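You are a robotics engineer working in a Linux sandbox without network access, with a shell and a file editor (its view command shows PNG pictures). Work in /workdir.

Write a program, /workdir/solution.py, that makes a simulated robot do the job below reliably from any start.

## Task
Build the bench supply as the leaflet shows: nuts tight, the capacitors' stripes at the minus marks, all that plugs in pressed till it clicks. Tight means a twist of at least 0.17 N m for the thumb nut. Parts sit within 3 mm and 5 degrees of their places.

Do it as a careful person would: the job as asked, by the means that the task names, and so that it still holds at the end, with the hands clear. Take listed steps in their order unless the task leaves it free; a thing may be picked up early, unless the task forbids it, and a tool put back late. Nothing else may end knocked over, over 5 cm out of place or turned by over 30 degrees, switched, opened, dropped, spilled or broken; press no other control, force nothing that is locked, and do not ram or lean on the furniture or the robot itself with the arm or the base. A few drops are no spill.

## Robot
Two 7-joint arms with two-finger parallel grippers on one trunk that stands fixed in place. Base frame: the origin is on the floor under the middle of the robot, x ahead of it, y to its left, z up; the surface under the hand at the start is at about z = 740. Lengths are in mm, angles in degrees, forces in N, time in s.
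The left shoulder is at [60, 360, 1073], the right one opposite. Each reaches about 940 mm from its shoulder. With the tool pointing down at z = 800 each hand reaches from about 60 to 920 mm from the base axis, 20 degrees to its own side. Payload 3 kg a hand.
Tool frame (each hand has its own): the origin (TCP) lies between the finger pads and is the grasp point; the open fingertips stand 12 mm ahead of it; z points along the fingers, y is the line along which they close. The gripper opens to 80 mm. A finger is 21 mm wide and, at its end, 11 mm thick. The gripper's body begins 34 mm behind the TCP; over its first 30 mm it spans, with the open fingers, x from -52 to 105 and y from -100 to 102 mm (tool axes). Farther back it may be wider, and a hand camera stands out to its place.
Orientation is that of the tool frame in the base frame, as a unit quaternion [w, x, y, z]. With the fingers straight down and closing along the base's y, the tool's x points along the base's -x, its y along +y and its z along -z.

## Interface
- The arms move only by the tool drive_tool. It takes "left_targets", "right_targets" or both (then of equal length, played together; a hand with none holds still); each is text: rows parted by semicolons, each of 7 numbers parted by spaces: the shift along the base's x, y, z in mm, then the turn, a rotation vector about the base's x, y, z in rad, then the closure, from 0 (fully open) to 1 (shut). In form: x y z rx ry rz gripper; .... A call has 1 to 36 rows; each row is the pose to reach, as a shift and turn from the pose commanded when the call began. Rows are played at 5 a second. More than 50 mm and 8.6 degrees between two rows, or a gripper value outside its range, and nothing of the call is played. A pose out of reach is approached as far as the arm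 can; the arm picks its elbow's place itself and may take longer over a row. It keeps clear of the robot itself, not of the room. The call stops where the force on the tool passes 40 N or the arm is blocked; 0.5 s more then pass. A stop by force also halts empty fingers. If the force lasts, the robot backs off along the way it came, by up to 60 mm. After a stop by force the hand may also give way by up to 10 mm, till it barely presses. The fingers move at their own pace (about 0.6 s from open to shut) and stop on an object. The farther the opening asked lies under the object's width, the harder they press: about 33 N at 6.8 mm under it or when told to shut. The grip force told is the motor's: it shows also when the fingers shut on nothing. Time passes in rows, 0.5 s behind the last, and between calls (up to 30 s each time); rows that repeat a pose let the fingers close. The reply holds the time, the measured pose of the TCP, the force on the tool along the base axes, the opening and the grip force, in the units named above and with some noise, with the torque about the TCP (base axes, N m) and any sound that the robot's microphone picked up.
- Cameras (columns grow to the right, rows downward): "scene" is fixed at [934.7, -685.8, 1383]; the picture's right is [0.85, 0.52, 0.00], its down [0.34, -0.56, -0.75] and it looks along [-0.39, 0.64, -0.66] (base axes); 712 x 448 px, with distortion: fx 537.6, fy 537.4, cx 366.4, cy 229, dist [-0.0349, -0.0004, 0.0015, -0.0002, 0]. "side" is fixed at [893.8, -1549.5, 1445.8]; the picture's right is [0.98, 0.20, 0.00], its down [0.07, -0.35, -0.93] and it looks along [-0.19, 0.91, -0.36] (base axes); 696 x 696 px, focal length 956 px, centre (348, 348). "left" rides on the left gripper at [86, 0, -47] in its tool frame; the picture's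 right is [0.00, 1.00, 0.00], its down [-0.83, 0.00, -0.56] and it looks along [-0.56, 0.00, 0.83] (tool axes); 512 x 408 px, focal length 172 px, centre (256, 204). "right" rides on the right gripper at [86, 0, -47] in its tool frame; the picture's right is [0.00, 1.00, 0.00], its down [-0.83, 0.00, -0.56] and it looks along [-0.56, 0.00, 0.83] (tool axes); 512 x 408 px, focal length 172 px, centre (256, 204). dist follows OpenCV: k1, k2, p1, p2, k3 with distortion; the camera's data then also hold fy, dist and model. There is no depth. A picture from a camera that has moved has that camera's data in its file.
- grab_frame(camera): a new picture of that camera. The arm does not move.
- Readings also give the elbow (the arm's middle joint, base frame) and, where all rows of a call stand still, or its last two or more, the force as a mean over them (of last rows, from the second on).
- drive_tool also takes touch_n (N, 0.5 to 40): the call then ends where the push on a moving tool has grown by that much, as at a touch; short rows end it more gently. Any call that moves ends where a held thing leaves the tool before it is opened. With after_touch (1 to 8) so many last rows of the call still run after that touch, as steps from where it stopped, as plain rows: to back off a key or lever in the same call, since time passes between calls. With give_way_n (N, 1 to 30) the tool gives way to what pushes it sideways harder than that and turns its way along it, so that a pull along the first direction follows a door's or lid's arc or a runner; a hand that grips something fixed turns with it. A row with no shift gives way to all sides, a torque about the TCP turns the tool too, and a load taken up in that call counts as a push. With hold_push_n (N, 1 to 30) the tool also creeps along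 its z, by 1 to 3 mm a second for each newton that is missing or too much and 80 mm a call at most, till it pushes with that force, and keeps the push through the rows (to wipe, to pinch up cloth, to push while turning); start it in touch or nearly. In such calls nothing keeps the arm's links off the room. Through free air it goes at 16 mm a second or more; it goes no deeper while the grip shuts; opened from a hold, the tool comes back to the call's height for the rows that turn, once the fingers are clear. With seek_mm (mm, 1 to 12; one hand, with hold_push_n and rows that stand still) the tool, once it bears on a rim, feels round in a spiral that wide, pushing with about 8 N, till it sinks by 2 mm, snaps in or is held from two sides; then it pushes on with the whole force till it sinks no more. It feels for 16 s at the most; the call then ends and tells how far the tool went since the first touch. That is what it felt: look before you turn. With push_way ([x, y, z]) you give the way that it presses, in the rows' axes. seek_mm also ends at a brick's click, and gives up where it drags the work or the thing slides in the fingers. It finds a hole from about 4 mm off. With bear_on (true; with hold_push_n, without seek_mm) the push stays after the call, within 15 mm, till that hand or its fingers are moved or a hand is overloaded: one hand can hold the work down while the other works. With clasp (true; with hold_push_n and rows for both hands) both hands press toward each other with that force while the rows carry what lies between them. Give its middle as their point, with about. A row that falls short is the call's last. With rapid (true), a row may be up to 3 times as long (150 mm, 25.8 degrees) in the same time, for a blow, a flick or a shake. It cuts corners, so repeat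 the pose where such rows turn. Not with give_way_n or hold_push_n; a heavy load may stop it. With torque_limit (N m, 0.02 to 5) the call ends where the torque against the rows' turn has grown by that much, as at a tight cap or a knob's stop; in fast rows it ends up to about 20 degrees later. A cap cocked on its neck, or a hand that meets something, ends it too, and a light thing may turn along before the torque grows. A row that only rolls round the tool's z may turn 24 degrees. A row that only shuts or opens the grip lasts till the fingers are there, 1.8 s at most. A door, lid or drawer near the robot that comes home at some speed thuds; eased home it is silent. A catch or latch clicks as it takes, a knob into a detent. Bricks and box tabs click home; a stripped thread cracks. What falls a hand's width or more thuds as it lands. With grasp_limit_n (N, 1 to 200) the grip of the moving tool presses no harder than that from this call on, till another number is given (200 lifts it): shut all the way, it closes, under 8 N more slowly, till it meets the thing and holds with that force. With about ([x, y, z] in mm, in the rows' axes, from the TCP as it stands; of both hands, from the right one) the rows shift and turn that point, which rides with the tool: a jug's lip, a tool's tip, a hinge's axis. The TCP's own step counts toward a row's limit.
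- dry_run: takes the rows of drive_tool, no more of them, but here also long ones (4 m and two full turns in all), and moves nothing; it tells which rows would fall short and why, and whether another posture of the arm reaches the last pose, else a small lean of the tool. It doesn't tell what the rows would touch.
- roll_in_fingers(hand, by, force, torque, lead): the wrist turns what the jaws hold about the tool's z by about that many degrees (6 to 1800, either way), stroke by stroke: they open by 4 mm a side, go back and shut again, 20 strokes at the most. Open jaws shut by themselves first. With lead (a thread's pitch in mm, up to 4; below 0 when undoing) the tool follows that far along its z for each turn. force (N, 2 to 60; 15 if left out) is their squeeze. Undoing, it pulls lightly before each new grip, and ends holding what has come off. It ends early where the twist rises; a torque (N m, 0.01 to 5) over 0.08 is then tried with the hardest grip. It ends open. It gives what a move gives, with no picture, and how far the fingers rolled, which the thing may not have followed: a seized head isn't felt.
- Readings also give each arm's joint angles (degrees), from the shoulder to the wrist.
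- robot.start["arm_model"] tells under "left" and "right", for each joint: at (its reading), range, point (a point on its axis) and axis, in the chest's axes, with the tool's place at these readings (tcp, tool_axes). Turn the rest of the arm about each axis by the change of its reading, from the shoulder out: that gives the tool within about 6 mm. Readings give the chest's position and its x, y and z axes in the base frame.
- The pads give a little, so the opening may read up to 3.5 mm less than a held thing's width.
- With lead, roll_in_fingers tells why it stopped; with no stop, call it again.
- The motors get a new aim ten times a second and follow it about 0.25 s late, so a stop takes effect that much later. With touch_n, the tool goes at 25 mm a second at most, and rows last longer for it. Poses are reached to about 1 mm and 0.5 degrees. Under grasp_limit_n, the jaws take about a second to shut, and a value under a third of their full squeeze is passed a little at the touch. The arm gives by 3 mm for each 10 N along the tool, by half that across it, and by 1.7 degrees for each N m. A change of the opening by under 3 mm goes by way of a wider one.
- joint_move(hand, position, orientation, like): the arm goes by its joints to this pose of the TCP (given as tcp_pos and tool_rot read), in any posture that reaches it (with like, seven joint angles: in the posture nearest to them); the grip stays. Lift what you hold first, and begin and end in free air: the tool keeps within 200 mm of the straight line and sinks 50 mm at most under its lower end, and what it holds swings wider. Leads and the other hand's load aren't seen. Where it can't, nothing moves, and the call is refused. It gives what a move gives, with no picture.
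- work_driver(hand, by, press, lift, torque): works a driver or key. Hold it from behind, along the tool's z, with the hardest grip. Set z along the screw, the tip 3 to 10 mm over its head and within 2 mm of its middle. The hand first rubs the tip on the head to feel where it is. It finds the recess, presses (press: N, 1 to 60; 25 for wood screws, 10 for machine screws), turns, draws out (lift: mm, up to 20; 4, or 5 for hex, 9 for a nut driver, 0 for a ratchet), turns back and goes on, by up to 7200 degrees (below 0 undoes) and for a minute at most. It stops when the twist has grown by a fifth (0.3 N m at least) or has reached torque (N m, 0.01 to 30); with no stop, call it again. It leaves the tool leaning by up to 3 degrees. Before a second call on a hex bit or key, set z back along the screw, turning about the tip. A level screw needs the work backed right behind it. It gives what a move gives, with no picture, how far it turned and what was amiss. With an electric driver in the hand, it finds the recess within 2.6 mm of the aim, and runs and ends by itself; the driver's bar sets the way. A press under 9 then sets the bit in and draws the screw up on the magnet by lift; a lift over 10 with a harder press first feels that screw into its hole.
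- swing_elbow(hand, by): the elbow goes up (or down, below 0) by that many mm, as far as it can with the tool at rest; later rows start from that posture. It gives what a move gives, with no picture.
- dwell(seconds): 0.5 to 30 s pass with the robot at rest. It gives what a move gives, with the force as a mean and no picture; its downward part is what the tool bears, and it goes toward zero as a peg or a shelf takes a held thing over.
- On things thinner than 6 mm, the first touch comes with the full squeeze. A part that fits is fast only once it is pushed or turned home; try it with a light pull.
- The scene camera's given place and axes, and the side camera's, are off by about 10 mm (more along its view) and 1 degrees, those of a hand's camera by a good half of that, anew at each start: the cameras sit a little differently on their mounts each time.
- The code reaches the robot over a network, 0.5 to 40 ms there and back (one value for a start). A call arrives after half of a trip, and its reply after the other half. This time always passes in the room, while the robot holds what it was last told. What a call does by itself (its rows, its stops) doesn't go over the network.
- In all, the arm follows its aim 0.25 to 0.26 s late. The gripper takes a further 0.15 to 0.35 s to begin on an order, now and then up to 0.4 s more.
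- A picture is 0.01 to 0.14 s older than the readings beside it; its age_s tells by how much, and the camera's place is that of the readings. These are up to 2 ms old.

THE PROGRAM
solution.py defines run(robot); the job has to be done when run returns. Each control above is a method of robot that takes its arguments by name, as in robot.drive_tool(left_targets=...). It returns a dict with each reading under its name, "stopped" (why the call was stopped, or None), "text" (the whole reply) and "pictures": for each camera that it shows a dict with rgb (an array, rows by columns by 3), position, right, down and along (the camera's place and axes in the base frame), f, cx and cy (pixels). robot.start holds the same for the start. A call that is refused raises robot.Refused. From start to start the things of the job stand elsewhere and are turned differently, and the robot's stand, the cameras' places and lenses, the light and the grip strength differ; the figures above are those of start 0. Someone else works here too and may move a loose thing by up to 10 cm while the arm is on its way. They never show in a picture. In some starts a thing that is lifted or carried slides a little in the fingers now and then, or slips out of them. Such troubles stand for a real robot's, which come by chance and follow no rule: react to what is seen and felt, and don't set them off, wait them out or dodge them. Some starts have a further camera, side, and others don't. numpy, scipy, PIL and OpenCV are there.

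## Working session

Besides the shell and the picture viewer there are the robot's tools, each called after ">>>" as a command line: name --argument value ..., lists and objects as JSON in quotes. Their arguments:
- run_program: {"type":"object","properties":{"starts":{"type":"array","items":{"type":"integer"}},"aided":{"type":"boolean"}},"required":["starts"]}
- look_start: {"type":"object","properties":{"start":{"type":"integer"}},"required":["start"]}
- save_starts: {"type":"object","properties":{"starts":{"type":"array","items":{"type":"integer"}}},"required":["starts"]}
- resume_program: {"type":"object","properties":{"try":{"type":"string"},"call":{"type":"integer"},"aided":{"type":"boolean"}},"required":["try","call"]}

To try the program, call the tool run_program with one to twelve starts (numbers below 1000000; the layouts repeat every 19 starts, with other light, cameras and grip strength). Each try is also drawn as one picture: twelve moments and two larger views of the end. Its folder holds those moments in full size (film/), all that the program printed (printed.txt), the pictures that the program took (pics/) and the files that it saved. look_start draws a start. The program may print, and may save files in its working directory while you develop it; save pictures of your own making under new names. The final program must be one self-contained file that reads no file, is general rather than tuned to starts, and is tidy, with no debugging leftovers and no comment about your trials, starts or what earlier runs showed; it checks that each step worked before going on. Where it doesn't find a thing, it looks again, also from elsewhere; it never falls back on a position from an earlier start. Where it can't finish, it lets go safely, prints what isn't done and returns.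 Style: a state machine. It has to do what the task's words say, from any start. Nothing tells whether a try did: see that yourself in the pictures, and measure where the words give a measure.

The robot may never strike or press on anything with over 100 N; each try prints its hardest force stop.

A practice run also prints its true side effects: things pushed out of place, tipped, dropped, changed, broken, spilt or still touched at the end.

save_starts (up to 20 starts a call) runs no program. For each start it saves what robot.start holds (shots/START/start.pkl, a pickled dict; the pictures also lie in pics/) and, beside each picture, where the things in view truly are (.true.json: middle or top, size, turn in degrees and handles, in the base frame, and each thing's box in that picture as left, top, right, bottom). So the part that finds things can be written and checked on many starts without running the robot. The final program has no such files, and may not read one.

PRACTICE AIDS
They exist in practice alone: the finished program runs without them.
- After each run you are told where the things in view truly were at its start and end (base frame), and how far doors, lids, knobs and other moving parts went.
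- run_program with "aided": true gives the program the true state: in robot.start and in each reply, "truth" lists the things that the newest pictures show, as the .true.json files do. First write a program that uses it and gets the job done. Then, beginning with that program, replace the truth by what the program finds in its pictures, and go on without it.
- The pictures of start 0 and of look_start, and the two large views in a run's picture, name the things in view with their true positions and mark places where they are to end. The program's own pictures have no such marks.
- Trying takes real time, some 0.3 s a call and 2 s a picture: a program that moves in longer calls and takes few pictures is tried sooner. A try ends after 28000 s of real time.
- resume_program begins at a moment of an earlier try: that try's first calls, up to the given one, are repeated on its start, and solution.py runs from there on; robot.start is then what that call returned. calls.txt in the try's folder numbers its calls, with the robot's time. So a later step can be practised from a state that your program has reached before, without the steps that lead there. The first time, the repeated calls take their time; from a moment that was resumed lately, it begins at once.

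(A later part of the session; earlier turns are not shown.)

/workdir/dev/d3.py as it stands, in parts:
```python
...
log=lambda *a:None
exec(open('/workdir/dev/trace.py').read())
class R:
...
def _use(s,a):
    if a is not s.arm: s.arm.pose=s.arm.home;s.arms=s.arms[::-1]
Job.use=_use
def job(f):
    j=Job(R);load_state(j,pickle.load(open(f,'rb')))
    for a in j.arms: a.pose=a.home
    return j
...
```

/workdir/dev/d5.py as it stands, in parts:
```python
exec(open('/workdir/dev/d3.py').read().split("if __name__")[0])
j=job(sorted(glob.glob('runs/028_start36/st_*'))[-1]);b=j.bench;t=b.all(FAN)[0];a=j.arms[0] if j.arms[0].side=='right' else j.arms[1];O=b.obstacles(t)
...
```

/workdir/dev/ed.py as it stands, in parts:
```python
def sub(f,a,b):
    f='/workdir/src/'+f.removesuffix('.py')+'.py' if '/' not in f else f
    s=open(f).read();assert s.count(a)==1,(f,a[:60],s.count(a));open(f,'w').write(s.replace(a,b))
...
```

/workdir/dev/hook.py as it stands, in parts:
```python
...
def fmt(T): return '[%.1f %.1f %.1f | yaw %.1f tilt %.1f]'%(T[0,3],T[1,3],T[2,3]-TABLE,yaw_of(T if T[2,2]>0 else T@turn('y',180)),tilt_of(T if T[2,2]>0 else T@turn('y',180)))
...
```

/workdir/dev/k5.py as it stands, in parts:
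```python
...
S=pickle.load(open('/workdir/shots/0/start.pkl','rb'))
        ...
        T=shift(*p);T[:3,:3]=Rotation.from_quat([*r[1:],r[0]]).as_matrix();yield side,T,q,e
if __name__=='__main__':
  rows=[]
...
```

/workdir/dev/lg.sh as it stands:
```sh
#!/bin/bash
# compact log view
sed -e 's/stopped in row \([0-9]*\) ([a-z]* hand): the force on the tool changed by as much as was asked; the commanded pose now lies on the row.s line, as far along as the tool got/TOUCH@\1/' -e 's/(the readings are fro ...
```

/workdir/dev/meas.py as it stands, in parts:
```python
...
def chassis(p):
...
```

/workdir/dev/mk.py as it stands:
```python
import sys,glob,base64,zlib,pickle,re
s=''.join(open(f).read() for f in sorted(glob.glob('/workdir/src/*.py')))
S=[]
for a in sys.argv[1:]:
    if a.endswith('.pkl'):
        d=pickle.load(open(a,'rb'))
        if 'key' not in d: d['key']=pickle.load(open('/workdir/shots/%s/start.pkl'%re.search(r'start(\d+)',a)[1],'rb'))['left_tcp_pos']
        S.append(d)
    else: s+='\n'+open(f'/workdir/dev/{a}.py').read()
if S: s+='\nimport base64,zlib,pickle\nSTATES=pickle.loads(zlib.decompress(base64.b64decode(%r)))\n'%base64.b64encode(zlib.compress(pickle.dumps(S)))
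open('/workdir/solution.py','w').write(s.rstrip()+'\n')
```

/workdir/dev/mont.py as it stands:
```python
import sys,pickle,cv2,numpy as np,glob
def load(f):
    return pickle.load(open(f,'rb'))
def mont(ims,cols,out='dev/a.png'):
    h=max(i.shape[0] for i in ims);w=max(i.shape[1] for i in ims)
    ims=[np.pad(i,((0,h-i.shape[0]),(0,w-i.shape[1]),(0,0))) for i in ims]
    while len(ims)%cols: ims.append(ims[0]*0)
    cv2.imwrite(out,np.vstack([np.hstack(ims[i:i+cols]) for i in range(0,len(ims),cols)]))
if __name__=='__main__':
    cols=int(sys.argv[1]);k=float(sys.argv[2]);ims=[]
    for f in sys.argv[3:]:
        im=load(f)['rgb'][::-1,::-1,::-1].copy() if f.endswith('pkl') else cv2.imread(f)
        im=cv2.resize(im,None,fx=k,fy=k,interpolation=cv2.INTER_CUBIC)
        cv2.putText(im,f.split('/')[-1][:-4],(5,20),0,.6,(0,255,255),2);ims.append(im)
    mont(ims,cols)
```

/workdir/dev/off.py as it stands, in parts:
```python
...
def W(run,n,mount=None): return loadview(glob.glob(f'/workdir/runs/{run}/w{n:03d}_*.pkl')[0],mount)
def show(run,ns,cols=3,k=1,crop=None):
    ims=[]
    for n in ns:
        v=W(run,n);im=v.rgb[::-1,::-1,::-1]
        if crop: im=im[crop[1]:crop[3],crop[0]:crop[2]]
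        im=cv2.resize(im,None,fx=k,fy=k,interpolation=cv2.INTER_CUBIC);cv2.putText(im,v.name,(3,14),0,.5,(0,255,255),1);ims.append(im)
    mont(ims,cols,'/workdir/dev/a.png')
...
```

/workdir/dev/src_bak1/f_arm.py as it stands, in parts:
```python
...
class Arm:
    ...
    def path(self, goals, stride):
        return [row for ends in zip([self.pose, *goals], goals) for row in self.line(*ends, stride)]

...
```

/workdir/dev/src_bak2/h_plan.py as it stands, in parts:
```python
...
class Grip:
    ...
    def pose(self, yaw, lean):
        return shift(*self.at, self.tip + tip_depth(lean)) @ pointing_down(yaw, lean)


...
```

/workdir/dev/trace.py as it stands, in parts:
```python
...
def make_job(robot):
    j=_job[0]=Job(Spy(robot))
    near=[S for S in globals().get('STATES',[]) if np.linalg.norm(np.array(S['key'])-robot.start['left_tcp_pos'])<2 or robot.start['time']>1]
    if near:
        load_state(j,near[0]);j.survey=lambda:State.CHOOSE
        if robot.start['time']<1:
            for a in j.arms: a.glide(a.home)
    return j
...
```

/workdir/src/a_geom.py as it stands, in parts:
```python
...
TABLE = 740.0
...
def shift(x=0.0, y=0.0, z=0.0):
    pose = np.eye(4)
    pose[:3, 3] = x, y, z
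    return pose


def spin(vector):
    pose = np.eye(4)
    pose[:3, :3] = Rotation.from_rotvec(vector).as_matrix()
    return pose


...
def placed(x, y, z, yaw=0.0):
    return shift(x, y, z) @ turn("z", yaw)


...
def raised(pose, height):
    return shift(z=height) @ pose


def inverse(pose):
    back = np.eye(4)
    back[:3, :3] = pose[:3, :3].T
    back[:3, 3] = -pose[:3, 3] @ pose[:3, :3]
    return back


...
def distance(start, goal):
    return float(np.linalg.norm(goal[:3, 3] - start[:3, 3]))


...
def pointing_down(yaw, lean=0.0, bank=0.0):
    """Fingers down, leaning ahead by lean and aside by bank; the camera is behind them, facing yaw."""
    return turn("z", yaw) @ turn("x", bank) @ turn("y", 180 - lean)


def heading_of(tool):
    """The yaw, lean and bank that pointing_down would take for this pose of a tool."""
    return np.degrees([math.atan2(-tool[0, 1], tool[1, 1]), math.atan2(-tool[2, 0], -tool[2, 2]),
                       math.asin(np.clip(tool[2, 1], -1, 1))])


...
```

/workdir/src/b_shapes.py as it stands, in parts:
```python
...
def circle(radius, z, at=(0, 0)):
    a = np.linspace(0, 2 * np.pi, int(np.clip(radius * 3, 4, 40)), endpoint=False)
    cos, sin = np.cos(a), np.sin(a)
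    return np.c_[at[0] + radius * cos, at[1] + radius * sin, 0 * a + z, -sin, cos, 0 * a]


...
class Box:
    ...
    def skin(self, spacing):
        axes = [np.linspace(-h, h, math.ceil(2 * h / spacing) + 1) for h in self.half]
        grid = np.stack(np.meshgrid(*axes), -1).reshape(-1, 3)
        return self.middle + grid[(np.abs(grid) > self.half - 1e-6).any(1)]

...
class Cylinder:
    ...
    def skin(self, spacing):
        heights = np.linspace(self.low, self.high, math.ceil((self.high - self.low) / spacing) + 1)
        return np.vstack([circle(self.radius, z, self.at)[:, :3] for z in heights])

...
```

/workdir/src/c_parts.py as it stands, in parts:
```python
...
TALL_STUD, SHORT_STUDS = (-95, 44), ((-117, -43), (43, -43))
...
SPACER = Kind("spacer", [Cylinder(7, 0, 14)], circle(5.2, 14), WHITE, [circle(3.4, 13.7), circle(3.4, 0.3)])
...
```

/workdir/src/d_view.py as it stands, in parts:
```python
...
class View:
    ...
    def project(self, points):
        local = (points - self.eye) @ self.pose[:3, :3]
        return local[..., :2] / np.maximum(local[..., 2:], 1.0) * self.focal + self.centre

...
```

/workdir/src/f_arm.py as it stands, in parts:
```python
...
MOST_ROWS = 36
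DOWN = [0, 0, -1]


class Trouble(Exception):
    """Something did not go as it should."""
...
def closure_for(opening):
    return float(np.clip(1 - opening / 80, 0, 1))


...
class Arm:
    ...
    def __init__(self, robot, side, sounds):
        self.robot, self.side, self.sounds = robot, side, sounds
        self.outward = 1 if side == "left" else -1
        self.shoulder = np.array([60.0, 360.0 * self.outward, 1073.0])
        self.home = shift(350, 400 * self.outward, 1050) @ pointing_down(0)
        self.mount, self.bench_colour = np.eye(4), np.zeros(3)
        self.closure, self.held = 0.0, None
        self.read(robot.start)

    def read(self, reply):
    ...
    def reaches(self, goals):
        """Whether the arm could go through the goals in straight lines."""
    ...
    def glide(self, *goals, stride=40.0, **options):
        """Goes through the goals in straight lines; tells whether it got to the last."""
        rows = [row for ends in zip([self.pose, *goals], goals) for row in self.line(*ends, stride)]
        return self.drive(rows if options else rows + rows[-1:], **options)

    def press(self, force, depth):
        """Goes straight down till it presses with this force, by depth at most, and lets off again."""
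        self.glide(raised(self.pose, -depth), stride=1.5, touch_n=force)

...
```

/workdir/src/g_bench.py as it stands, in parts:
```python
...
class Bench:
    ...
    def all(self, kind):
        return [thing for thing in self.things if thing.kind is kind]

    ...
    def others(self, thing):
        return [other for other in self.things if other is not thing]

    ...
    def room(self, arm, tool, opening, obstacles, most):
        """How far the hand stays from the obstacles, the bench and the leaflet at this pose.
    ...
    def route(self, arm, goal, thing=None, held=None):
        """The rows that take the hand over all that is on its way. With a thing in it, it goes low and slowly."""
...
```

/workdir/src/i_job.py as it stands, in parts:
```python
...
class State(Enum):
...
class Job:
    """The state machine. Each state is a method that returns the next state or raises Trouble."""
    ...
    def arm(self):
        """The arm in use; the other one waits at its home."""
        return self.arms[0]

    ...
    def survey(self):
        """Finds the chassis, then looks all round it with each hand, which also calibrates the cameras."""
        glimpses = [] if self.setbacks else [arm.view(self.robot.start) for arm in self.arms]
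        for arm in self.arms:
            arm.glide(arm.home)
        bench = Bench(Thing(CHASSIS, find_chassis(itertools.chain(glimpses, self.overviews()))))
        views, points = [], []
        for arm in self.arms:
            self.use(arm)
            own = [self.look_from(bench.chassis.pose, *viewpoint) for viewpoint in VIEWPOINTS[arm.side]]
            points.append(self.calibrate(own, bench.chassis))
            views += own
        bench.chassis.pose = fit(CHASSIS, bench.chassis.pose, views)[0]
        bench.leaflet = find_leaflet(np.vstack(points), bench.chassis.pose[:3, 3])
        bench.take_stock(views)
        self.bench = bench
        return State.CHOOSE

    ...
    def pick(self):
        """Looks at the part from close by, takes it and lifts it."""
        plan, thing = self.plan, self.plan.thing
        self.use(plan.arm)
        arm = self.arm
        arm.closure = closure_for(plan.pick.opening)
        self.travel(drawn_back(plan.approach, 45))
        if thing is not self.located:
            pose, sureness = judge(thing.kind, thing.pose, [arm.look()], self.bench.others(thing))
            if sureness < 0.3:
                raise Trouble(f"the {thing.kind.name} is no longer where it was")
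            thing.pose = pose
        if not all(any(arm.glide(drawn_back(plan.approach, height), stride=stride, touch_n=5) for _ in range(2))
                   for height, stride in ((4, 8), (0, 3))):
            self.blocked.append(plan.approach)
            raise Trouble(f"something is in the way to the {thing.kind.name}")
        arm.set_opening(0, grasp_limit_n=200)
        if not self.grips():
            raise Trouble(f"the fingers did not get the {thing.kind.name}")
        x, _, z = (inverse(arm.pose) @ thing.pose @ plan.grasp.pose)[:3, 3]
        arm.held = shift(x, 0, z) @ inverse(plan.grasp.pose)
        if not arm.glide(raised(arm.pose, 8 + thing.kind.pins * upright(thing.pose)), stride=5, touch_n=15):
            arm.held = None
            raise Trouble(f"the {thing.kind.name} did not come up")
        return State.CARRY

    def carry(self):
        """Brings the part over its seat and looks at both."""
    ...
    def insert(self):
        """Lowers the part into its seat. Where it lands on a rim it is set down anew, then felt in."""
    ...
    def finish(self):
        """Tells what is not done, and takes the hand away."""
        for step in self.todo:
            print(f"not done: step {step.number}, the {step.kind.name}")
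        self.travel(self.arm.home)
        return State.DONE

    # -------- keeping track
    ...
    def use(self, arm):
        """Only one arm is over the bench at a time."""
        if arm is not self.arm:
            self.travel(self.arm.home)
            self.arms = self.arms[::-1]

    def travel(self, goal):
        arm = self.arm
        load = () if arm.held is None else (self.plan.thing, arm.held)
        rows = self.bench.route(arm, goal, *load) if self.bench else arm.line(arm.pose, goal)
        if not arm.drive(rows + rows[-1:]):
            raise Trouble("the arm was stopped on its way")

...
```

```bash
cd /workdir && cp -r src dev/src_bak7 && cat dev/ed.py dev/off.py && cat > dev/k7.py <<'E'
exec(open('/workdir/dev/k5.py').read())
def tcp(side,q):
    M=S['arm_model'][side];T=shift(z=1073)
    for p,a,at,v in zip(M['point'],M['axis'],M['at'],q):
        T=T@shift(*p)@spin(np.array(a)*math.radians(v-at))@shift(*-np.array(p))
    P=shift(*M['tcp']);P[:3,:3]=np.array(M['tool_axes']).T
    return T@P
if __name__=='__main__':
  for side in('left','right'):
    a=np.array([0,-48,0,163,0,65,0.]);b=np.array([32,20,0,103,0,57,0.])
    for s in np.linspace(0,1,6):
        T=tcp(side,a+(b-a)*s);print(side,T[:3,3].round(),heading_of(T).round(),'u,w',((T[0,3]-T[1,3])*.707).round(),((T[0,3]+T[1,3])*.707).round())
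E
sed -i "s/^if __name__=='__main__':/if __name__=='__main__' and sys.argv[0].endswith('k5.py'):/" dev/k5.py; python3 dev/k7.py
```

```text
def sub(f,a,b):
    f='/workdir/src/'+f.removesuffix('.py')+'.py' if '/' not in f else f
    s=open(f).read();assert s.count(a)==1,(f,a[:60],s.count(a));open(f,'w').write(s.replace(a,b))
def cut(f,a,b,new):
    "replace from the start of a up to (not including) b"
    f='/workdir/src/'+f.removesuffix('.py')+'.py' if '/' not in f else f
    s=open(f).read();assert s.count(a)==1,(f,a[:60],s.count(a));i=s.index(a);j=s.index(b,i) if b else len(s);open(f,'w').write(s[:i]+new+s[j:])
import glob,sys,os,json
sys.path.insert(0,'/workdir/dev')
for _f in sorted(glob.glob('/workdir/src/*.py')): exec(compile(open(_f).read(),_f,'exec'))
exec(open('/workdir/dev/hook.py').read())
from mont import mont
def loadview(f,mount=None):
    d=pickle.load(open(f,'rb'))
    if 'told' in d:
        T=d['told'];v=View(dict(rgb=d['rgb'],f=d['f'],cx=256,cy=204,position=T[:3,3],right=T[:3,0],down=T[:3,1],along=T[:3,2]),d['tool'],d['opening'],inverse(T)@d['pose'] if mount is None else mount,d.get('bench',np.zeros(3)))
    else:
        w,x,y,z=d['rot'];T=shift(*d['tcp']);T[:3,:3]=Rotation.from_quat([x,y,z,w]).as_matrix();v=View(d,T,d.get('opening') or 80,mount,np.zeros(3))
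    v.name=os.path.basename(f)[:-4];return v
def oldviews(d):
    V={}
    for h in('left','right'):
        x=np.load(f'{d}/cal_{h}.npy');V[h]=[loadview(f,shift(*x[:3])@spin(x[3:])) for f in sorted(glob.glob(f'{d}/v*_{h}.pkl'))]
    return V
def W(run,n,mount=None): return loadview(glob.glob(f'/workdir/runs/{run}/w{n:03d}_*.pkl')[0],mount)
def show(run,ns,cols=3,k=1,crop=None):
    ims=[]
    for n in ns:
        v=W(run,n);im=v.rgb[::-1,::-1,::-1]
        if crop: im=im[crop[1]:crop[3],crop[0]:crop[2]]
        im=cv2.resize(im,None,fx=k,fy=k,interpolation=cv2.INTER_CUBIC);cv2.putText(im,v.name,(3,14),0,.5,(0,255,255),1);ims.append(im)
    mont(ims,cols,'/workdir/dev/a.png')
KINDS={v.name:v for v in list(globals().values()) if isinstance(v,Kind)}
def ortho(V,F,half,z,step=1.0,things=()):
    A=Area(V,F,half,step);P=A.points(z).astype(np.float32);tot=0;ws=1e-9
    for v in V:
        px=v.project(P);w=(v.worth(P)*v.shows(px))**2;tot=tot+v.sample(px)*w[...,None]*np.exp(5-v.bench_colour[2])**(1 if v.bench_colour[2] else 0);ws=ws+w
    im=(tot/ws[...,None]).clip(0,255).astype(np.uint8)[...,::-1].copy()
    for t in things:
        for p in carry(inverse(F)@t.pose,t.kind.outline[:,:3]): cv2.circle(im,(int(round((p[0]+half[0])/step)),int(round((p[1]+half[1])/step))),0,(255,0,255),-1)
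    return im[::-1].copy()
left [ 351.  360. 1051.] [ 0. -0. -0.] u,w -6.0 503.0
left [ 416.  320. 1075.] [-6. -0. -0.] u,w 67.0 520.0
left [ 480.  265. 1082.] [-13.  -0.  -0.] u,w 152.0 526.0
left [ 536.  194. 1071.] [-19.  -0.  -0.] u,w 242.0 516.0
left [ 579.  111. 1041.] [-26.  -0.  -0.] u,w 331.0 488.0
left [603.  21. 995.] [-32.  -0.   0.] u,w 412.0 441.0
right [ 351. -360. 1051.] [ 0. -0.  0.] u,w 503.0 -6.0
right [ 416. -320. 1075.] [ 6. -0.  0.] u,w 520.0 68.0
right [ 480. -265. 1082.] [13. -0.  0.] u,w 526.0 152.0
right [ 536. -194. 1071.] [19. -0.  0.] u,w 516.0 242.0
right [ 579. -111. 1041.] [26. -0.  0.] u,w 488.0 331.0
right [603. -20. 995.] [32. -0.  0.] u,w 441.0 412.0
```

```bash
cd /workdir && python3 - <<'E'
import sys;sys.path.insert(0,'dev')
from ed import *
sub('f_arm',"DOWN = [0, 0, -1]\n","DOWN = [0, 0, -1]\n# The joint angles of either arm at its home beside the bench, and when it is ready over the bench.\nHOME_POSTURE, READY_POSTURE = [0, -48, 0, 163, 0, 65, 0], [32, 20, 0, 103, 0, 57, 0]\n")
sub('f_arm',"        self.mount, self.bench_colour =","        self.ready = shift(600, 20 * self.outward, 995) @ pointing_down(-32 * self.outward)\n        self.mount, self.bench_colour =")
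sub('f_arm',"    def press(self, force, depth):",'''    def swing(self, pose, posture):
        """Goes by its joints to a pose in free air, in the posture nearest to this one."""
        x, y, z, w = Rotation.from_matrix(pose[:3, :3]).as_quat().tolist()
        try:
            self.read(self.robot.joint_move(hand=self.side, position=pose[:3, 3].tolist(),
                                            orientation=[w, x, y, z], like=posture))
        except self.robot.Refused:
            self.glide(pose)
        if distance(self.pose, pose) > 20:
            raise Trouble("the arm was stopped on its way")

    def press(self, force, depth):''')
sub('i_job','''        for arm in self.arms:
            arm.glide(arm.home)
''','''        self.arms[1].swing(self.arms[1].home, HOME_POSTURE)
        self.unwind()
''')
sub('i_job','''        self.travel(self.arm.home)
        return State.DONE''','''        self.park()
        return State.DONE''')
sub('i_job','''            self.travel(self.arm.home)
            self.arms = self.arms[::-1]
''','''            self.park()
            self.arms = self.arms[::-1]
            arm.swing(arm.ready, READY_POSTURE)

    def park(self):
        self.travel(self.arm.ready)
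        self.arm.swing(self.arm.home, HOME_POSTURE)

    def unwind(self):
        """Takes the hand high over the bench, and the joints to the middle of their ranges."""
        self.travel(self.arm.ready)
        self.arm.swing(self.arm.ready, READY_POSTURE)
''')
sub('i_job','''            self.use(plan.arm)
            if plan.arm.reaches([over, plan.approach, over, above, end]):
                return [plan]
''','''            way = [over, plan.approach, over, above, end]
            self.use(plan.arm)
            if distance(self.arm.pose, self.arm.ready) > 20 and not self.arm.reaches(way):
                self.unwind()
            if self.arm.reaches(way):
                return [plan]
''')
sub('/workdir/dev/trace.py',"            for a in j.arms: a.glide(a.home)","            j.arms[1].swing(j.arms[1].home,HOME_POSTURE);j.unwind()")
sub('/workdir/dev/d3.py',"s.arm.pose=s.arm.home;s.arms=s.arms[::-1]","s.arm.pose=s.arm.home;s.arms=s.arms[::-1];a.pose=a.ready")
sub('/workdir/dev/d3.py',"Job.use=_use","Job.use=_use;Job.unwind=lambda s:None")
E
sed -n 1,200p dev/hook.py | grep -n "rows=kw" ; dev/lg.sh runs/028_start32/log.txt | cut -c1-250 | grep -n -B12 -A14 "TROUBLE" | head -90
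```

```text
18:            rows=kw.get(f'{h}_targets','').split(';')
19-#30 t=49 l n=7 [62.1, 123.9, 5.1] -> 677.7 89.7 144.8 F[0.3, 0.3, 1.1] op 79.9 g 0 
20-#32 t=51 l n=7 [-100.0, 94.2, -21.8] -> 577.9 186.6 126.0 F[0.3, 0.1, 2.0] op 79.9 g 0 
21-#34 t=54 l n=11 [-51.8, -39.2, 17.0] -> 526.4 148.9 142.3 F[1.0, 0.8, 0.2] op 79.9 g 0 
22-#36 t=56 l n=7 [43.0, -150.3, 0.7] -> 570.6 -4.7 142.7 F[-1.1, 0.0, -0.4] op 79.9 g 0 
23-#38 t=58 l n=8 [19.9, 47.6, 0.3] -> 589.8 44.1 143.5 F[0.0, 0.3, -0.4] op 79.9 g 0 
24-stock [(chassis, [599.6 -53.3 0.0 | yaw -49.6 tilt 0.0]), (board, [575.9 186.9 12.0 | yaw -45.0 tilt 0.0]), (panel, [715.1 33.7 0.0 | yaw 46.6 tilt 0.0]), (transformer, [385.0 94.0 0.0 | yaw -49.6 tilt 0.0]), (clamp disc, [417.5 23.3 0.0 | yaw -49.6 
25->> choose spacer
26-#39 dry_run {} every row is in reach
27-plan spacer STACK left score 0.99 ease 1.00/1.00 w 14 skew 0 z 15 lean 0->0 bank 0 yaw -100->-100 open 26/26 cost 0.00 [525.3 118.2 0.0 | yaw -49.6 tilt 0.0] cpu 1
28->> pick spacer
29-#40 t=91 l n=9 [-64.5, 74.1, -83.5] -> 525.1 118.1 60.2 F[0.3, 0.4, 0.7] op 25.9 g 0 
30-judge pick spacer [-1.7 0.9 0. ] 0.0 0.08
31:!! TROUBLE pick Trouble(the spacer is no longer where it was)
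32->> recover spacer
33->> let_go spacer
34-#42 t=92 l n=2 [0.0, 0.0, 0.0] -> 525.1 118.1 60.2 F[0.0, 0.3, -0.2] op 25.9 g 0 
35-#43 t=94 l n=5 [-0.0, 0.0, 10.0] -> 524.7 118.7 70.6 F[0.2, 0.4, -0.6] op 25.9 g 0 
36-#44 t=95 l n=3 [-0.2, 0.0, 30.0] -> 524.4 118.1 100.5 F[-0.2, -0.3, 0.4] op 25.9 g 0 
37->> choose spacer
38->> locate spacer
39-#45 t=100 l n=18 [-27.2, 10.3, -43.6] -> 497.5 129.0 57.6 F[0.2, -0.3, 0.0] op 79.5 g 0 
40-#47 t=104 l n=18 [22.7, -40.4, -0.7] -> 519.9 89.1 55.6 F[0.4, 0.2, -0.2] op 79.5 g 0 
41-#49 t=108 l n=16 [33.7, 18.8, 1.3] -> 553.9 106.8 57.2 F[-1.2, 0.2, 0.1] op 79.5 g 0 
42-#51 t=112 l n=18 [-23.3, 40.9, -0.3] -> 530.8 148.3 58.0 F[-0.5, 0.4, -0.5] op 79.5 g 0 
43-judge anyhow spacer [w020, w021, w022, w023] [525. 118. 740.] 90 [550.9 134.1 0.2 | yaw 142.6 tilt 0.0] [551. 134. 747.] 0.84 cpu 10
44-judge located spacer [550.9 134.1 0.0 | yaw 142.6 tilt 0.0]
45->> choose spacer
46-#52 dry_run {} every row is in reach
47-plan spacer STACK left score 0.98 ease 0.99/1.00 w 14 skew 0 z 15 lean 0->0 bank 0 yaw 63->50 open 26/26 cost 0.00 [550.9 134.1 0.0 | yaw 142.6 tilt 0.0] cpu 1
48->> pick spacer
49-#53 t=126 l n=8 [20.1, -14.2, 2.0] -> 550.7 133.9 58.1 F[0.1, 0.6, 0.1] op 26.0 g 0 
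50-#54 t=128 l n=7 [0.2, 0.2, -39.1] {touch_n: 5} -> 551.2 134.0 19.7 F[0.8, -0.1, 0.3] op 26.0 g 0 
51-#55 t=129 l n=3 [-0.3, 0.1, -4.7] {touch_n: 5} -> 551.3 133.9 15.0 F[-0.4, 0.7, -0.7] op 26.0 g 0 
52-#56 t=130 l n=2 [0.0, 0.0, 0.0] {grasp_limit_n: 200} -> 551.3 133.9 14.9 F[0.0, -0.4, 0.3] op 12.9 g 32 
53-#57 t=132 l n=3 [0.0, 0.0, 8.0] {touch_n: 15} -> 550.1 133.7 23.3 F[-0.3, -0.2, -0.2] op 12.9 g 32 err [-57.6 126.5 -0.6] [-0.3 -0.1 12.3]
54->> carry spacer
55-#58 t=133 l n=12 [-59.0, -125.7, 53.6] -> 530.1 90.2 43.9 F[-0.3, 0.0, 0.0] op 14.0 g 0 / stopped in row 6 (left hand): the force on the tool passed its limit at 40 N 
56:!! TROUBLE carry Trouble(the arm was stopped on its way)
57->> recover spacer
58-#59 t=135 l n=5 [0.0, 0.0, 8.0] {touch_n: 15} -> 529.6 90.1 52.6 F[-0.2, -0.5, -0.2] op 12.9 g 32 err [-37.5 82.5 28.7] [-0.1 0.3 8.2]
59-plan spacer STACK left score 0.98 ease 0.99/1.00 w 14 skew 0 z 15 lean 0->0 bank 0 yaw 63->50 open 26/26 cost 0.00 [550.9 134.1 0.0 | yaw 142.6 tilt 0.0] cpu 0
60->> carry spacer
61-#60 t=137 l n=9 [-38.5, -82.1, 24.3] -> 490.3 8.8 75.8 F[-0.2, 0.1, -0.1] op 12.9 g 32 
62-fit check_slid spacer [ 0. -0. 0.1] [0. 0. 0.] 0.95
63-fit check_slid spacer [-0. -0. -0.] [0. 0. 0.] 0.21
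64-fit check_slid spacer [-0. -0. -0.2] [0. 0. 0.] 0.30
65-fit check_hold spacer [-1.4 -0.1 0.6] [-0. -2. 0.] 1.00
66-fit follow_chassis chassis [ 0.2 -0.2 0. ] [0. 0. 0.] 0.88
67->> insert spacer
68-#62 t=139 l n=3 [0.8, -1.1, -10.9] {touch_n: 4} -> 492.9 7.8 65.1 F[0.1, 0.2, 0.1] op 12.9 g 32 err [ 1.1 1.4 41.2] [ 0.3 0.1 -0.1]
69-#63 t=140 l n=5 [-1.8, -0.1, -4.2] {touch_n: 4} -> 490.9 6.7 60.6 F[0.6, -0.2, -0.8] op 12.9 g 32 err [ 0.7 -0.8 36.7] [ 0. 0.1 -0.2]
70-#64 t=141 l n=2 [0.2, 1.0, -2.2] {touch_n: 4} -> 491.0 8.7 58.1 F[-0.7, 0.6, 0.4] op 12.9 g 32 err [-0.9 0.7 34.2] [-0.2 -0.2 0.4]
--
620-#427 t=855 r n=3 [0.1, 0.1, 30.0] -> 658.3 -55.9 83.7 F[-0.1, 0.7, 0.4] op 53.3 g 0 
621->> check fan
622-judge check fan [0. 0.3 0. ] 0.1 0.75
623->> choose panel
624-#428 dry_run {} every row is in reach
625-plan panel PLUG right score 0.90 ease 1.00/1.00 w 43 skew 0 z 57 lean 0->0 bank 0 yaw 47->-50 open 55/55 cost 0.05 [715.1 33.7 0.0 | yaw 46.6 tilt 0.0] cpu 0
626->> pick panel
627-#429 t=859 r n=16 [77.3, 70.3, 18.3] -> 736.4 12.9 102.0 F[0.4, 0.0, -0.5] op 54.9 g 0 
628-judge pick panel [ 0. -0. 0.] 0.3 0.67
629-#431 t=861 r n=8 [-0.7, 1.6, -41.0] {touch_n: 5} -> 735.7 14.2 63.0 F[0.0, 0.1, 0.0] op 54.9 g 0 
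630-#432 t=863 r n=5 [0.0, 0.3, -6.0] {touch_n: 5} -> 735.9 15.2 56.0 F[0.5, 0.4, 0.6] op 54.9 g 0 
631-#433 t=865 r n=2 [0.0, 0.0, 0.0] {grasp_limit_n: 200} -> 735.9 15.3 56.1 F[-0.3, -0.4, -0.4] op 46.7 g 32 
632:!! TROUBLE pick Trouble(the fingers did not get the panel)
633->> recover panel
634->> let_go panel
635-#434 t=866 r n=2 [0.0, 0.0, 0.0] -> 735.9 15.4 56.0 F[-0.6, 0.3, 0.5] op 54.7 g 0 
636-#435 t=868 r n=6 [0.0, -0.0, 10.0] -> 735.3 15.9 65.8 F[0.5, 0.3, 0.0] op 54.7 g 0 
637-#436 t=869 r n=3 [0.0, -0.0, 30.0] -> 736.3 15.7 97.2 F[0.5, -0.1, 0.1] op 54.7 g 0 
638->> choose panel
639->> locate panel
640-#437 t=874 r n=21 [-16.0, -11.5, -2.7] -> 720.5 2.7 92.8 F[0.1, 0.1, 0.4] op 80.0 g 0 
641-#439 t=878 r n=18 [22.8, 41.3, 1.7] -> 742.5 44.6 95.6 F[-0.2, -0.1, 0.3] op 80.0 g 0 
642-#441 t=882 r n=16 [-32.6, 18.7, -1.1] -> 709.4 63.6 93.0 F[0.5, 0.7, -0.4] op 80.0 g 0 
643-#443 t=886 r n=18 [-22.5, -40.2, 1.5] -> 688.2 24.2 96.4 F[-0.5, -0.4, -0.3] op 80.0 g 0 
644-judge anyhow panel [w062, w063, w064, w065] [715. 34. 740.] 90 [714.9 34.8 -0.3 | yaw 46.3 tilt 0.0] [715. 35. 768.] 0.75 cpu 11
645-judge located panel [714.9 34.8 0.0 | yaw 46.3 tilt 0.0]
646->> choose panel
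```

```bash
cd /workdir && cat > dev/k8.py <<'E'
exec(open('/workdir/dev/d3.py').read().split("if __name__")[0])
j=job('runs/028_start32/st_039.pkl');b=j.bench
for t in b.things: print(t.kind.name,fmt(t.pose))
sp=min(b.all(SPACER),key=lambda t:np.linalg.norm(t.pose[:2,3]-(525,118)));sp.pose=placed(550.9,134.1,TABLE)
a=[a for a in j.arms if a.side=='left'][0]
a.pose=shift(550.1,133.7,TABLE+23.3)@pointing_down(63);a.opening=13
held=inverse(pointing_down(0))@shift(z=-15)
goal=shift(491,8,TABLE+77)@pointing_down(50)
for r in b.route(a,goal,sp,held):
    out=[]
    for t in b.others(sp):
        g=b.room(a,r,13,t.skin(),30)
        if g<25: out.append((t.kind.name,round(g,1)))
    print(fmt(r),out)
E
python3 dev/k8.py; sed -n 50,60p runs/028_start32/joints.txt | head -0; grep -n "530.1" runs/028_start32/joints.txt; grep -n "^5[6-9]\|^60" runs/028_start32/calls.txt | cut -c1-900
```

```text
chassis [599.6 -53.3 0.0 | yaw -49.6 tilt 0.0]
board [575.9 186.9 12.0 | yaw -45.0 tilt 0.0]
panel [715.1 33.7 0.0 | yaw 46.6 tilt 0.0]
transformer [385.0 94.0 0.0 | yaw -49.6 tilt 0.0]
clamp disc [417.5 23.3 0.0 | yaw -49.6 tilt 0.0]
heat sink [823.8 -265.0 32.0 | yaw -44.9 tilt 0.0]
relay [750.1 -191.6 32.0 | yaw -44.9 tilt 0.0]
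fuse carrier [786.2 -227.5 32.0 | yaw -44.9 tilt 0.0]
capacitor [770.1 -324.5 11.0 | yaw -45.0 tilt 0.0]
capacitor [731.9 -286.4 11.0 | yaw -45.0 tilt 0.0]
rectifier [693.7 -248.2 11.0 | yaw -45.0 tilt 0.0]
meter [842.6 -139.0 0.0 | yaw -30.1 tilt 0.0]
thumb nut [468.0 120.7 0.0 | yaw -49.6 tilt 0.0]
thumb nut [433.1 160.0 0.0 | yaw -49.6 tilt 0.0]
thumb nut [483.4 75.8 0.0 | yaw -49.6 tilt 0.0]
spacer [525.3 118.2 0.0 | yaw -49.6 tilt 0.0]
spacer [510.2 151.9 0.0 | yaw -49.6 tilt 0.0]
fan [920.9 -145.7 0.0 | yaw -58.0 tilt 0.0]
red knob [825.1 -48.3 0.0 | yaw -49.6 tilt 0.0]
blue knob [778.5 -117.2 0.0 | yaw -49.6 tilt 0.0]
high rack [788.5 -229.6 0.0 | yaw -44.9 tilt 0.0]
low rack [731.9 -286.2 0.0 | yaw -45.0 tilt 0.0]
test rig [1015.3 -273.6 0.0 | yaw -44.9 tilt 0.0]
board's stand [575.9 186.9 0.0 | yaw -45.0 tilt 0.0]
[550.1 133.7 36.0 | yaw 63.0 tilt 0.0] []
[546.8 126.7 45.0 | yaw 62.3 tilt 0.0] []
[540.2 112.8 45.0 | yaw 60.8 tilt 0.0] [('chassis', 12.0)]
[530.4 91.8 45.0 | yaw 58.7 tilt 0.0] [('chassis', 10.0)]
[520.5 70.8 45.0 | yaw 56.5 tilt 0.0] [('chassis', 10.0)]
[515.6 60.4 56.0 | yaw 55.4 tilt 0.0] [('chassis', 20.9)]
[510.7 49.9 67.0 | yaw 54.3 tilt 0.0] []
[500.9 28.9 67.0 | yaw 52.2 tilt 0.0] []
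[494.3 15.0 67.0 | yaw 50.7 tilt 0.0] []
[491.0 8.0 67.0 | yaw 50.0 tilt 0.0] []
[491.0 8.0 77.0 | yaw 50.0 tilt 0.0] []
35:left [530.1, 90.2, 783.9] [0.002, -0.488, 0.873, -0.003] [18.6, 29.3, 10.0, 127.6, -12.2, 23.6, 96.9] [272.4, 273.4, 1307.7]
56:56 128.0 s drive_tool
57:57 129.1 s drive_tool
58:58 130.5 s drive_tool
59:59 131.6 s drive_tool
60:60 133.3 s drive_tool
560:560 1072.9 s drive_tool
561:561 1077.9 s drive_tool
```

```bash
cd /workdir && grep -H "passed its limit" runs/0[12]*/log.txt | sed -e 's/; the commanded.*//' | cut -c1-260 | tail -20; cat runs/028_start32/printed.txt | head -30; ls runs/028_start32/film
```

```text
runs/013_start1/log.txt:   #247 t=480 drive l n=2 last=[0.2, -0.2, -33.9]  -> 489.1 68.0 42.7 F[-1.6, 1.6, 2.4] M[-0.08, -0.14, -0.02] op 38.2 g 0 stops so far: 1, the hardest at 40 N / stopped in row 2 (left hand): the force on the tool passed its limit at 40
runs/013_start1/log.txt:   #454 t=843 drive r n=15 last=[-0.0, 0.1, -14.2] {'touch_n': 36} -> 627.1 -28.0 47.6 F[-3.9, -1.9, 0.9] M[0.07, -0.12, -0.06] op 49.5 g 43 stops so far: 2, the hardest at 41 N / stopped in row 12 (right hand): the force on the tool pa
runs/013_start1/log.txt:   #479 t=880 drive r n=12 last=[-0.3, 0.1, -11.2] {'touch_n': 28} -> 597.3 -1.4 56.0 F[-3.2, -1.0, 4.2] M[-0.07, 0.04, -0.01] op 15.2 g 43 stops so far: 3, the hardest at 42 N / stopped in row 11 (right hand): the force on the tool pas
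runs/013_start1/log.txt:   #505 t=920 drive r n=12 last=[-0.7, 0.3, -11.2] {'touch_n': 28} -> 659.1 -60.1 47.8 F[-3.1, -0.8, 5.1] M[0.04, 0.01, 0.03] op 11.1 g 43 stops so far: 4, the hardest at 44 N / stopped in row 8 (right hand): the force on the tool passe
runs/013_start1/log.txt:   #561 t=1027 drive r n=18 last=[-2.4, -1.5, -16.9] {'touch_n': 36} -> 699.8 -101.4 67.3 F[-1.8, -0.2, 4.1] M[0.0, 0.11, -0.05] op 42.8 g 43 stops so far: 5, the hardest at 44 N / stopped in row 11 (right hand): the force on the tool p
runs/023_start1/log.txt:   #310 t=614 drive r n=19 last=[-23.6, -41.3, -8.0]  -> 678.1 -117.8 72.7 F[-0.2, 0.8, 0.5] M[0.0, 0.02, 0.0] op 79.9 g 0 stops so far: 1, the hardest at 40 N / stopped in row 19 (right hand): the force on the tool passed its limit at 
runs/024_start0/log.txt:   #483 t=937 drive r n=19 last=[-255.5, 221.5, -57.5]  -> 605.3 -45.3 108.6 F[0.7, 0.0, 15.1] M[-0.13, -0.07, 0.13] op 0.2 g 25 heard: pop, pop, pop / stops so far: 1, the hardest at 52 N / stopped in row 9 (right hand): the force on t
runs/024_start7/log.txt:   #40 t=92 drive l n=12 last=[-93.1, 142.8, -83.3]  -> 567.2 20.4 80.1 F[1.2, 0.3, -0.7] M[-0.03, 0.01, 0.05] op 26.4 g 0 stops so far: 1, the hardest at 49 N / stopped in row 3 (left hand): the force on the tool passed its limit at 49
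runs/024_start7/log.txt:   #567 t=1195 drive r n=19 last=[-242.5, 209.9, -50.5]  -> 488.2 -25.9 97.7 F[2.0, -0.7, 1.9] M[-0.02, 0.01, 0.0] op 19.0 g 44 stops so far: 2, the hardest at 49 N / stopped in row 13 (right hand): the force on the tool passed its limi
runs/024_start7/log.txt:   #569 t=1198 drive r n=12 last=[-89.1, 76.9, -73.6]  -> 488.8 -26.2 95.7 F[-0.1, -0.8, 3.8] M[0.02, 0.05, -0.01] op 19.0 g 44 stops so far: 3, the hardest at 50 N / stopped in row 4 (right hand): the force on the tool passed its limit
runs/024_start7/log.txt:   #576 t=1211 drive r n=18 last=[7.6, 83.4, -13.4]  -> 458.3 13.9 70.7 F[-1.4, -3.9, 4.4] M[-0.13, 0.16, 0.08] op 80.2 g 0 stops so far: 4, the hardest at 50 N / stopped in row 16 (right hand): the force on the tool passed its limit at
runs/024_start7/log.txt:   #582 t=1239 drive r n=8 last=[-75.9, -36.4, -7.0]  -> 431.2 -85.5 85.4 F[0.5, -0.3, -0.8] M[-0.01, 0.03, 0.02] op 79.6 g 0 heard: pop, pop / stops so far: 5, the hardest at 50 N / stopped in row 8 (right hand): the force on the tool 
runs/024_start7/log.txt:   #648 t=1520 drive r n=18 last=[8.6, 45.0, -25.3]  -> 543.3 27.2 82.1 F[-1.3, -0.5, 3.0] M[-0.13, -0.09, -0.06] op 80.2 g 0 stops so far: 6, the hardest at 50 N / stopped in row 18 (right hand): the force on the tool passed its limit 
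runs/024_start7/log.txt:   #650 t=1524 drive r n=16 last=[-47.7, 22.9, -22.5]  -> 498.1 51.5 81.2 F[-0.6, 0.6, 2.3] M[0.08, -0.04, 0.01] op 80.1 g 0 stops so far: 7, the hardest at 50 N / stopped in row 16 (right hand): the force on the tool passed its limit a
runs/026_start20/log.txt:   #54 t=110 drive l n=32 last=[0.0, 0.0, -43.9] {'touch_n': 19} -> 472.7 -8.8 53.9 F[0.3, 0.6, 1.3] M[0.01, 0.01, 0.0] op 12.1 g 44 stops so far: 1, the hardest at 40 N / stopped in row 6 (left hand): the force on the tool passed its 
runs/028_start32/log.txt:   #58 t=133 drive l n=12 last=[-59.0, -125.7, 53.6]  -> 530.1 90.2 43.9 F[-0.3, 0.0, 0.0] M[-0.02, 0.0, 0.0] op 14.0 g 0 stops so far: 1, the hardest at 40 N / stopped in row 6 (left hand): the force on the tool passed its limit at 40
pick: the spacer is no longer where it was
carry: the arm was stopped on its way
pick: the fingers did not get the panel
00_0s.png
01_39s.png
02_88s.png
03_139s.png
04_195s.png
05_271s.png
06_342s.png
07_474s.png
08_652s.png
09_852s.png
10_946s.png
11_1078s.png
```

```bash
cd /workdir && cat > dev/k9.py <<'E'
exec(open('/workdir/dev/off.py').read())
show('028_start32',[19,20,21,22,23,24],3)
E
python3 dev/k9.py
```

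```text
(no output)
```

View /workdir/dev/a.png

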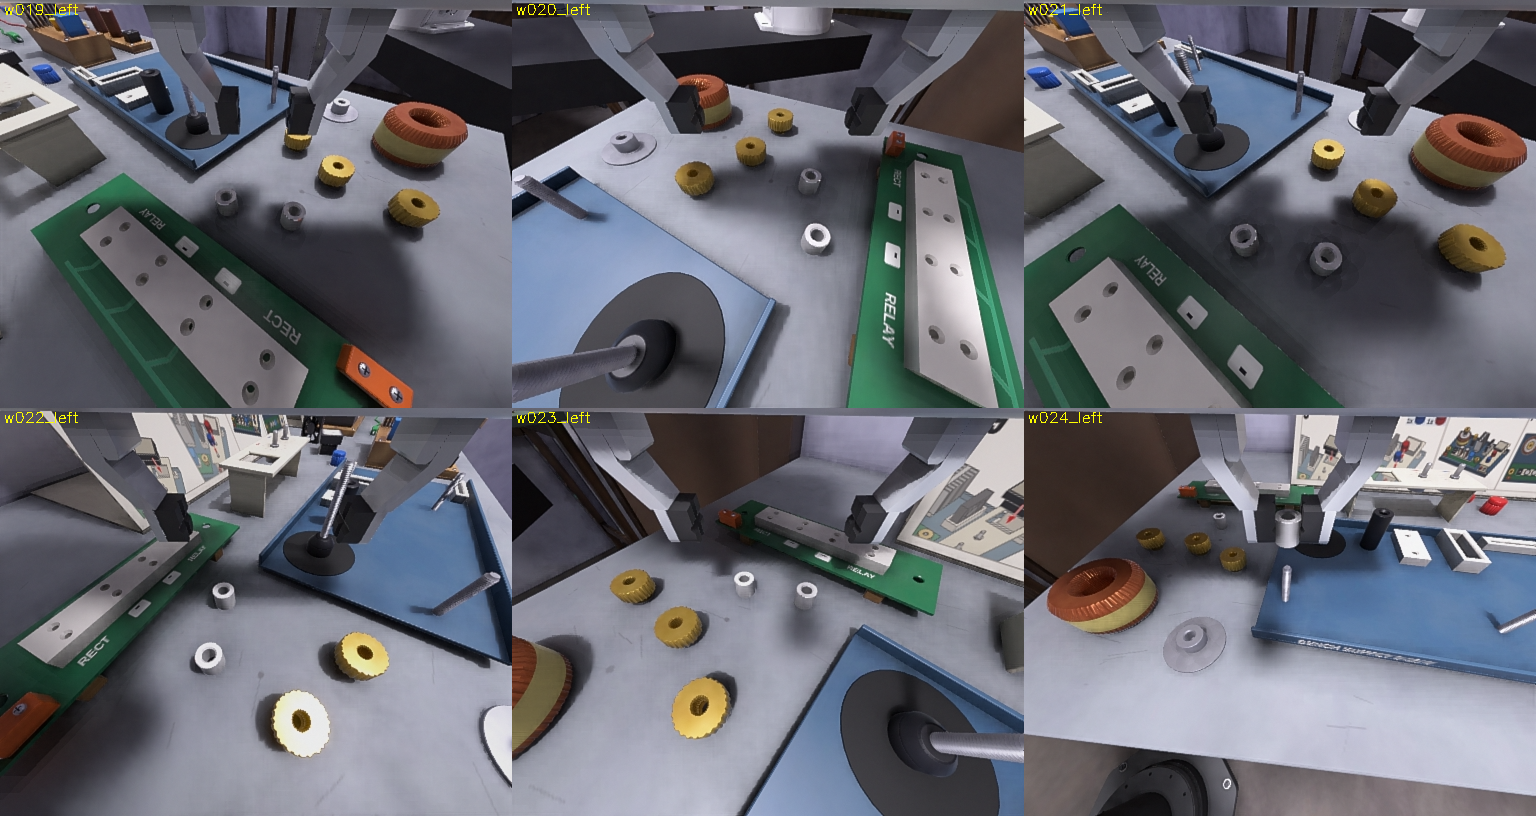

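```bash
cd /workdir && cat > dev/k9.py <<'E'
exec(open('/workdir/dev/off.py').read())
ims=[]
for n in (24,23):
    v=W('028_start32',n);k=3
    im=cv2.resize(v.rgb[...,::-1],None,fx=k,fy=k,interpolation=cv2.INTER_CUBIC)
    im=(255*(im/255.)**.7).astype(np.uint8)
    for x,col in((10.5,(0,255,0)),):
      for z in(-34,-30,-25,-20,-10,0,12):
        for y in range(-110,111,10):
            p=v.project(carry(v.tool,[(x,y,z)]))[0]
            cv2.circle(im,tuple(((p+.5)*k-.5).round().astype(int).tolist()),2 if y%50 else 4,col if z%10==0 else(255,0,255),-1)
    ims.append(im[::-1,::-1][:480].copy())
mont(ims,1,'/workdir/dev/a.png')
E
python3 dev/k9.py
```

```text
(no output)
```

View /workdir/dev/a.png

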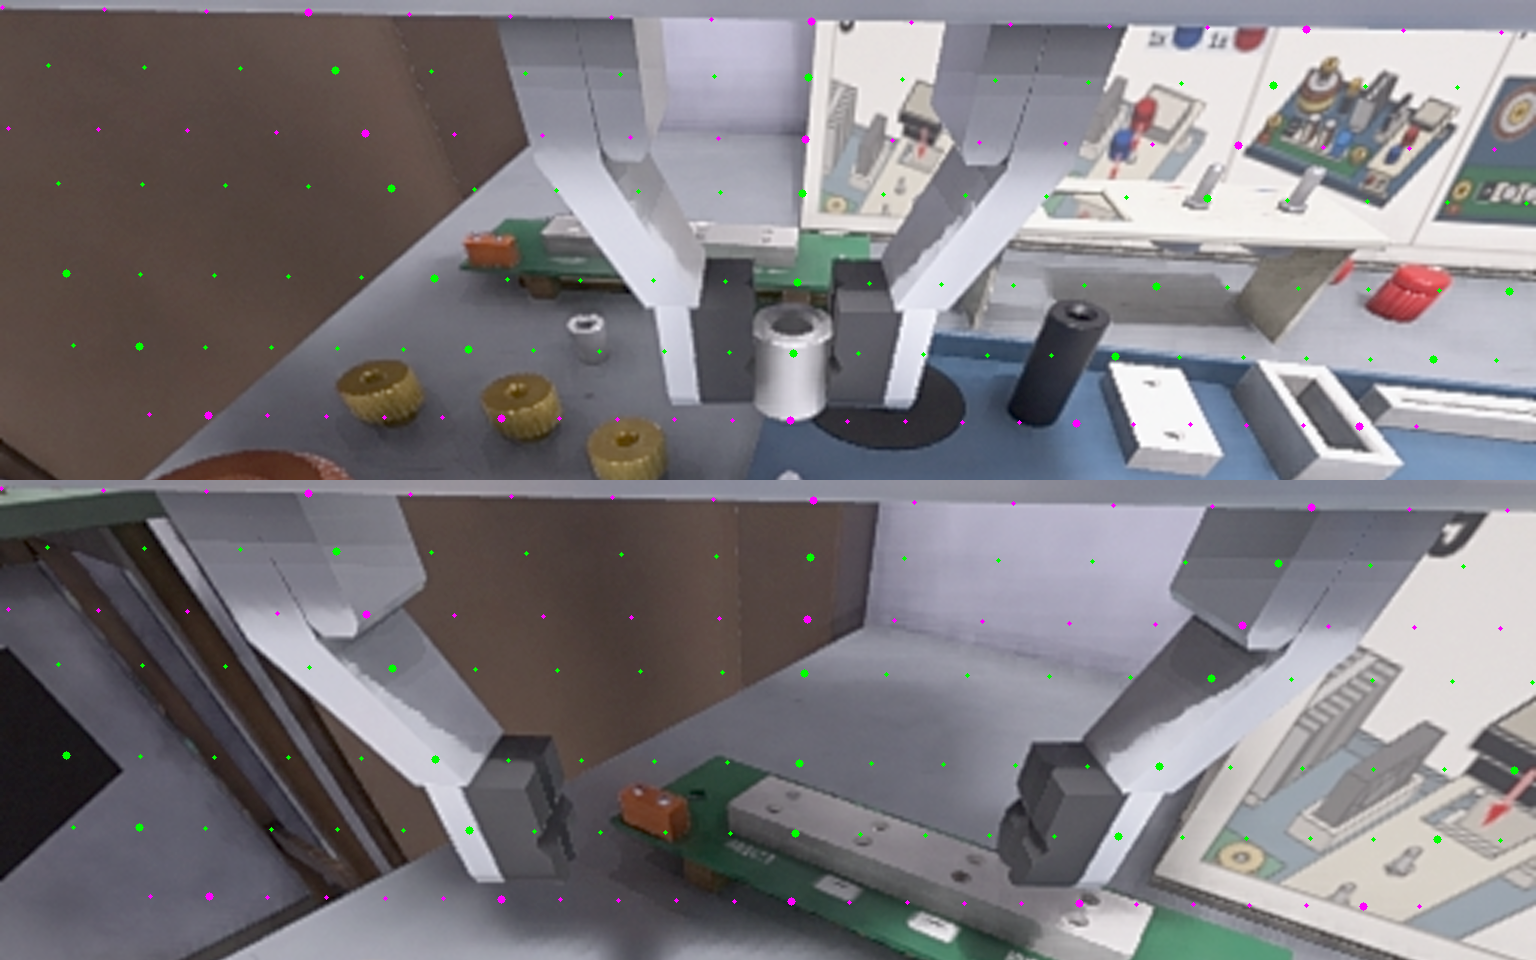

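```bash
cd /workdir && cat > dev/x30.py <<'E'
def run(robot):
    j=make_job(robot);b=j.bench;arm=[a for a in j.arms if a.side=='left'][0];j.use(arm)
    C=b.chassis.pose;stud=carry(C,(*TALL_STUD,69));d=C[:3,:3]@np.array([.35,-.94,0]);out=[]
    for op,probes in ((13,[(0,-42),(0,-56),(0,-70),(0,-85),(0,-98),(0,-108),(17,-56),(28,-56),(38,-56),(48,-56),(-17,-56),(-28,-56),(-38,-56),(-48,-56),(-28,-90),(-40,-90),(28,-90),(-20,0),(-32,0),(-44,0),(-54,0),(20,0),(35,0),(50,0),(70,0),(90,0),(50,-30),(50,30),(0,42),(0,56),(0,70),(0,85),(0,98),(17,56),(-17,56)]),(50,[(0,70),(0,90),(0,0),(0,15)])):
        arm.closure=closure_for(op)
        for x,y in probes:
            yaw=math.degrees(math.atan2(-d[1],-d[0])-math.atan2(y,-x)) if x or y else 30
            R=pointing_down(yaw);p=stud-R[:3,:3]@(x,y,0)
            T=shift(p[0],p[1],TABLE+62)@R
            arm.glide(raised(arm.pose,TABLE+100-arm.pose[2,3]),raised(T,38));arm.glide(T)
            arm.glide(raised(T,-37),stride=2,touch_n=4)
            l=carry(inverse(arm.pose),stud);out.append('(%d,%d):%.1f%s'%(*l[:2].round(),l[2],'' if arm.stopped else '-'))
        print(op,' '.join(out));out=[]
    arm.glide(raised(arm.pose,80));j.use(j.arms[1]);j.park()
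E
python3 dev/mk.py hook trace x30 runs/028_start32/st_039.pkl
```

```text
(no output)
```

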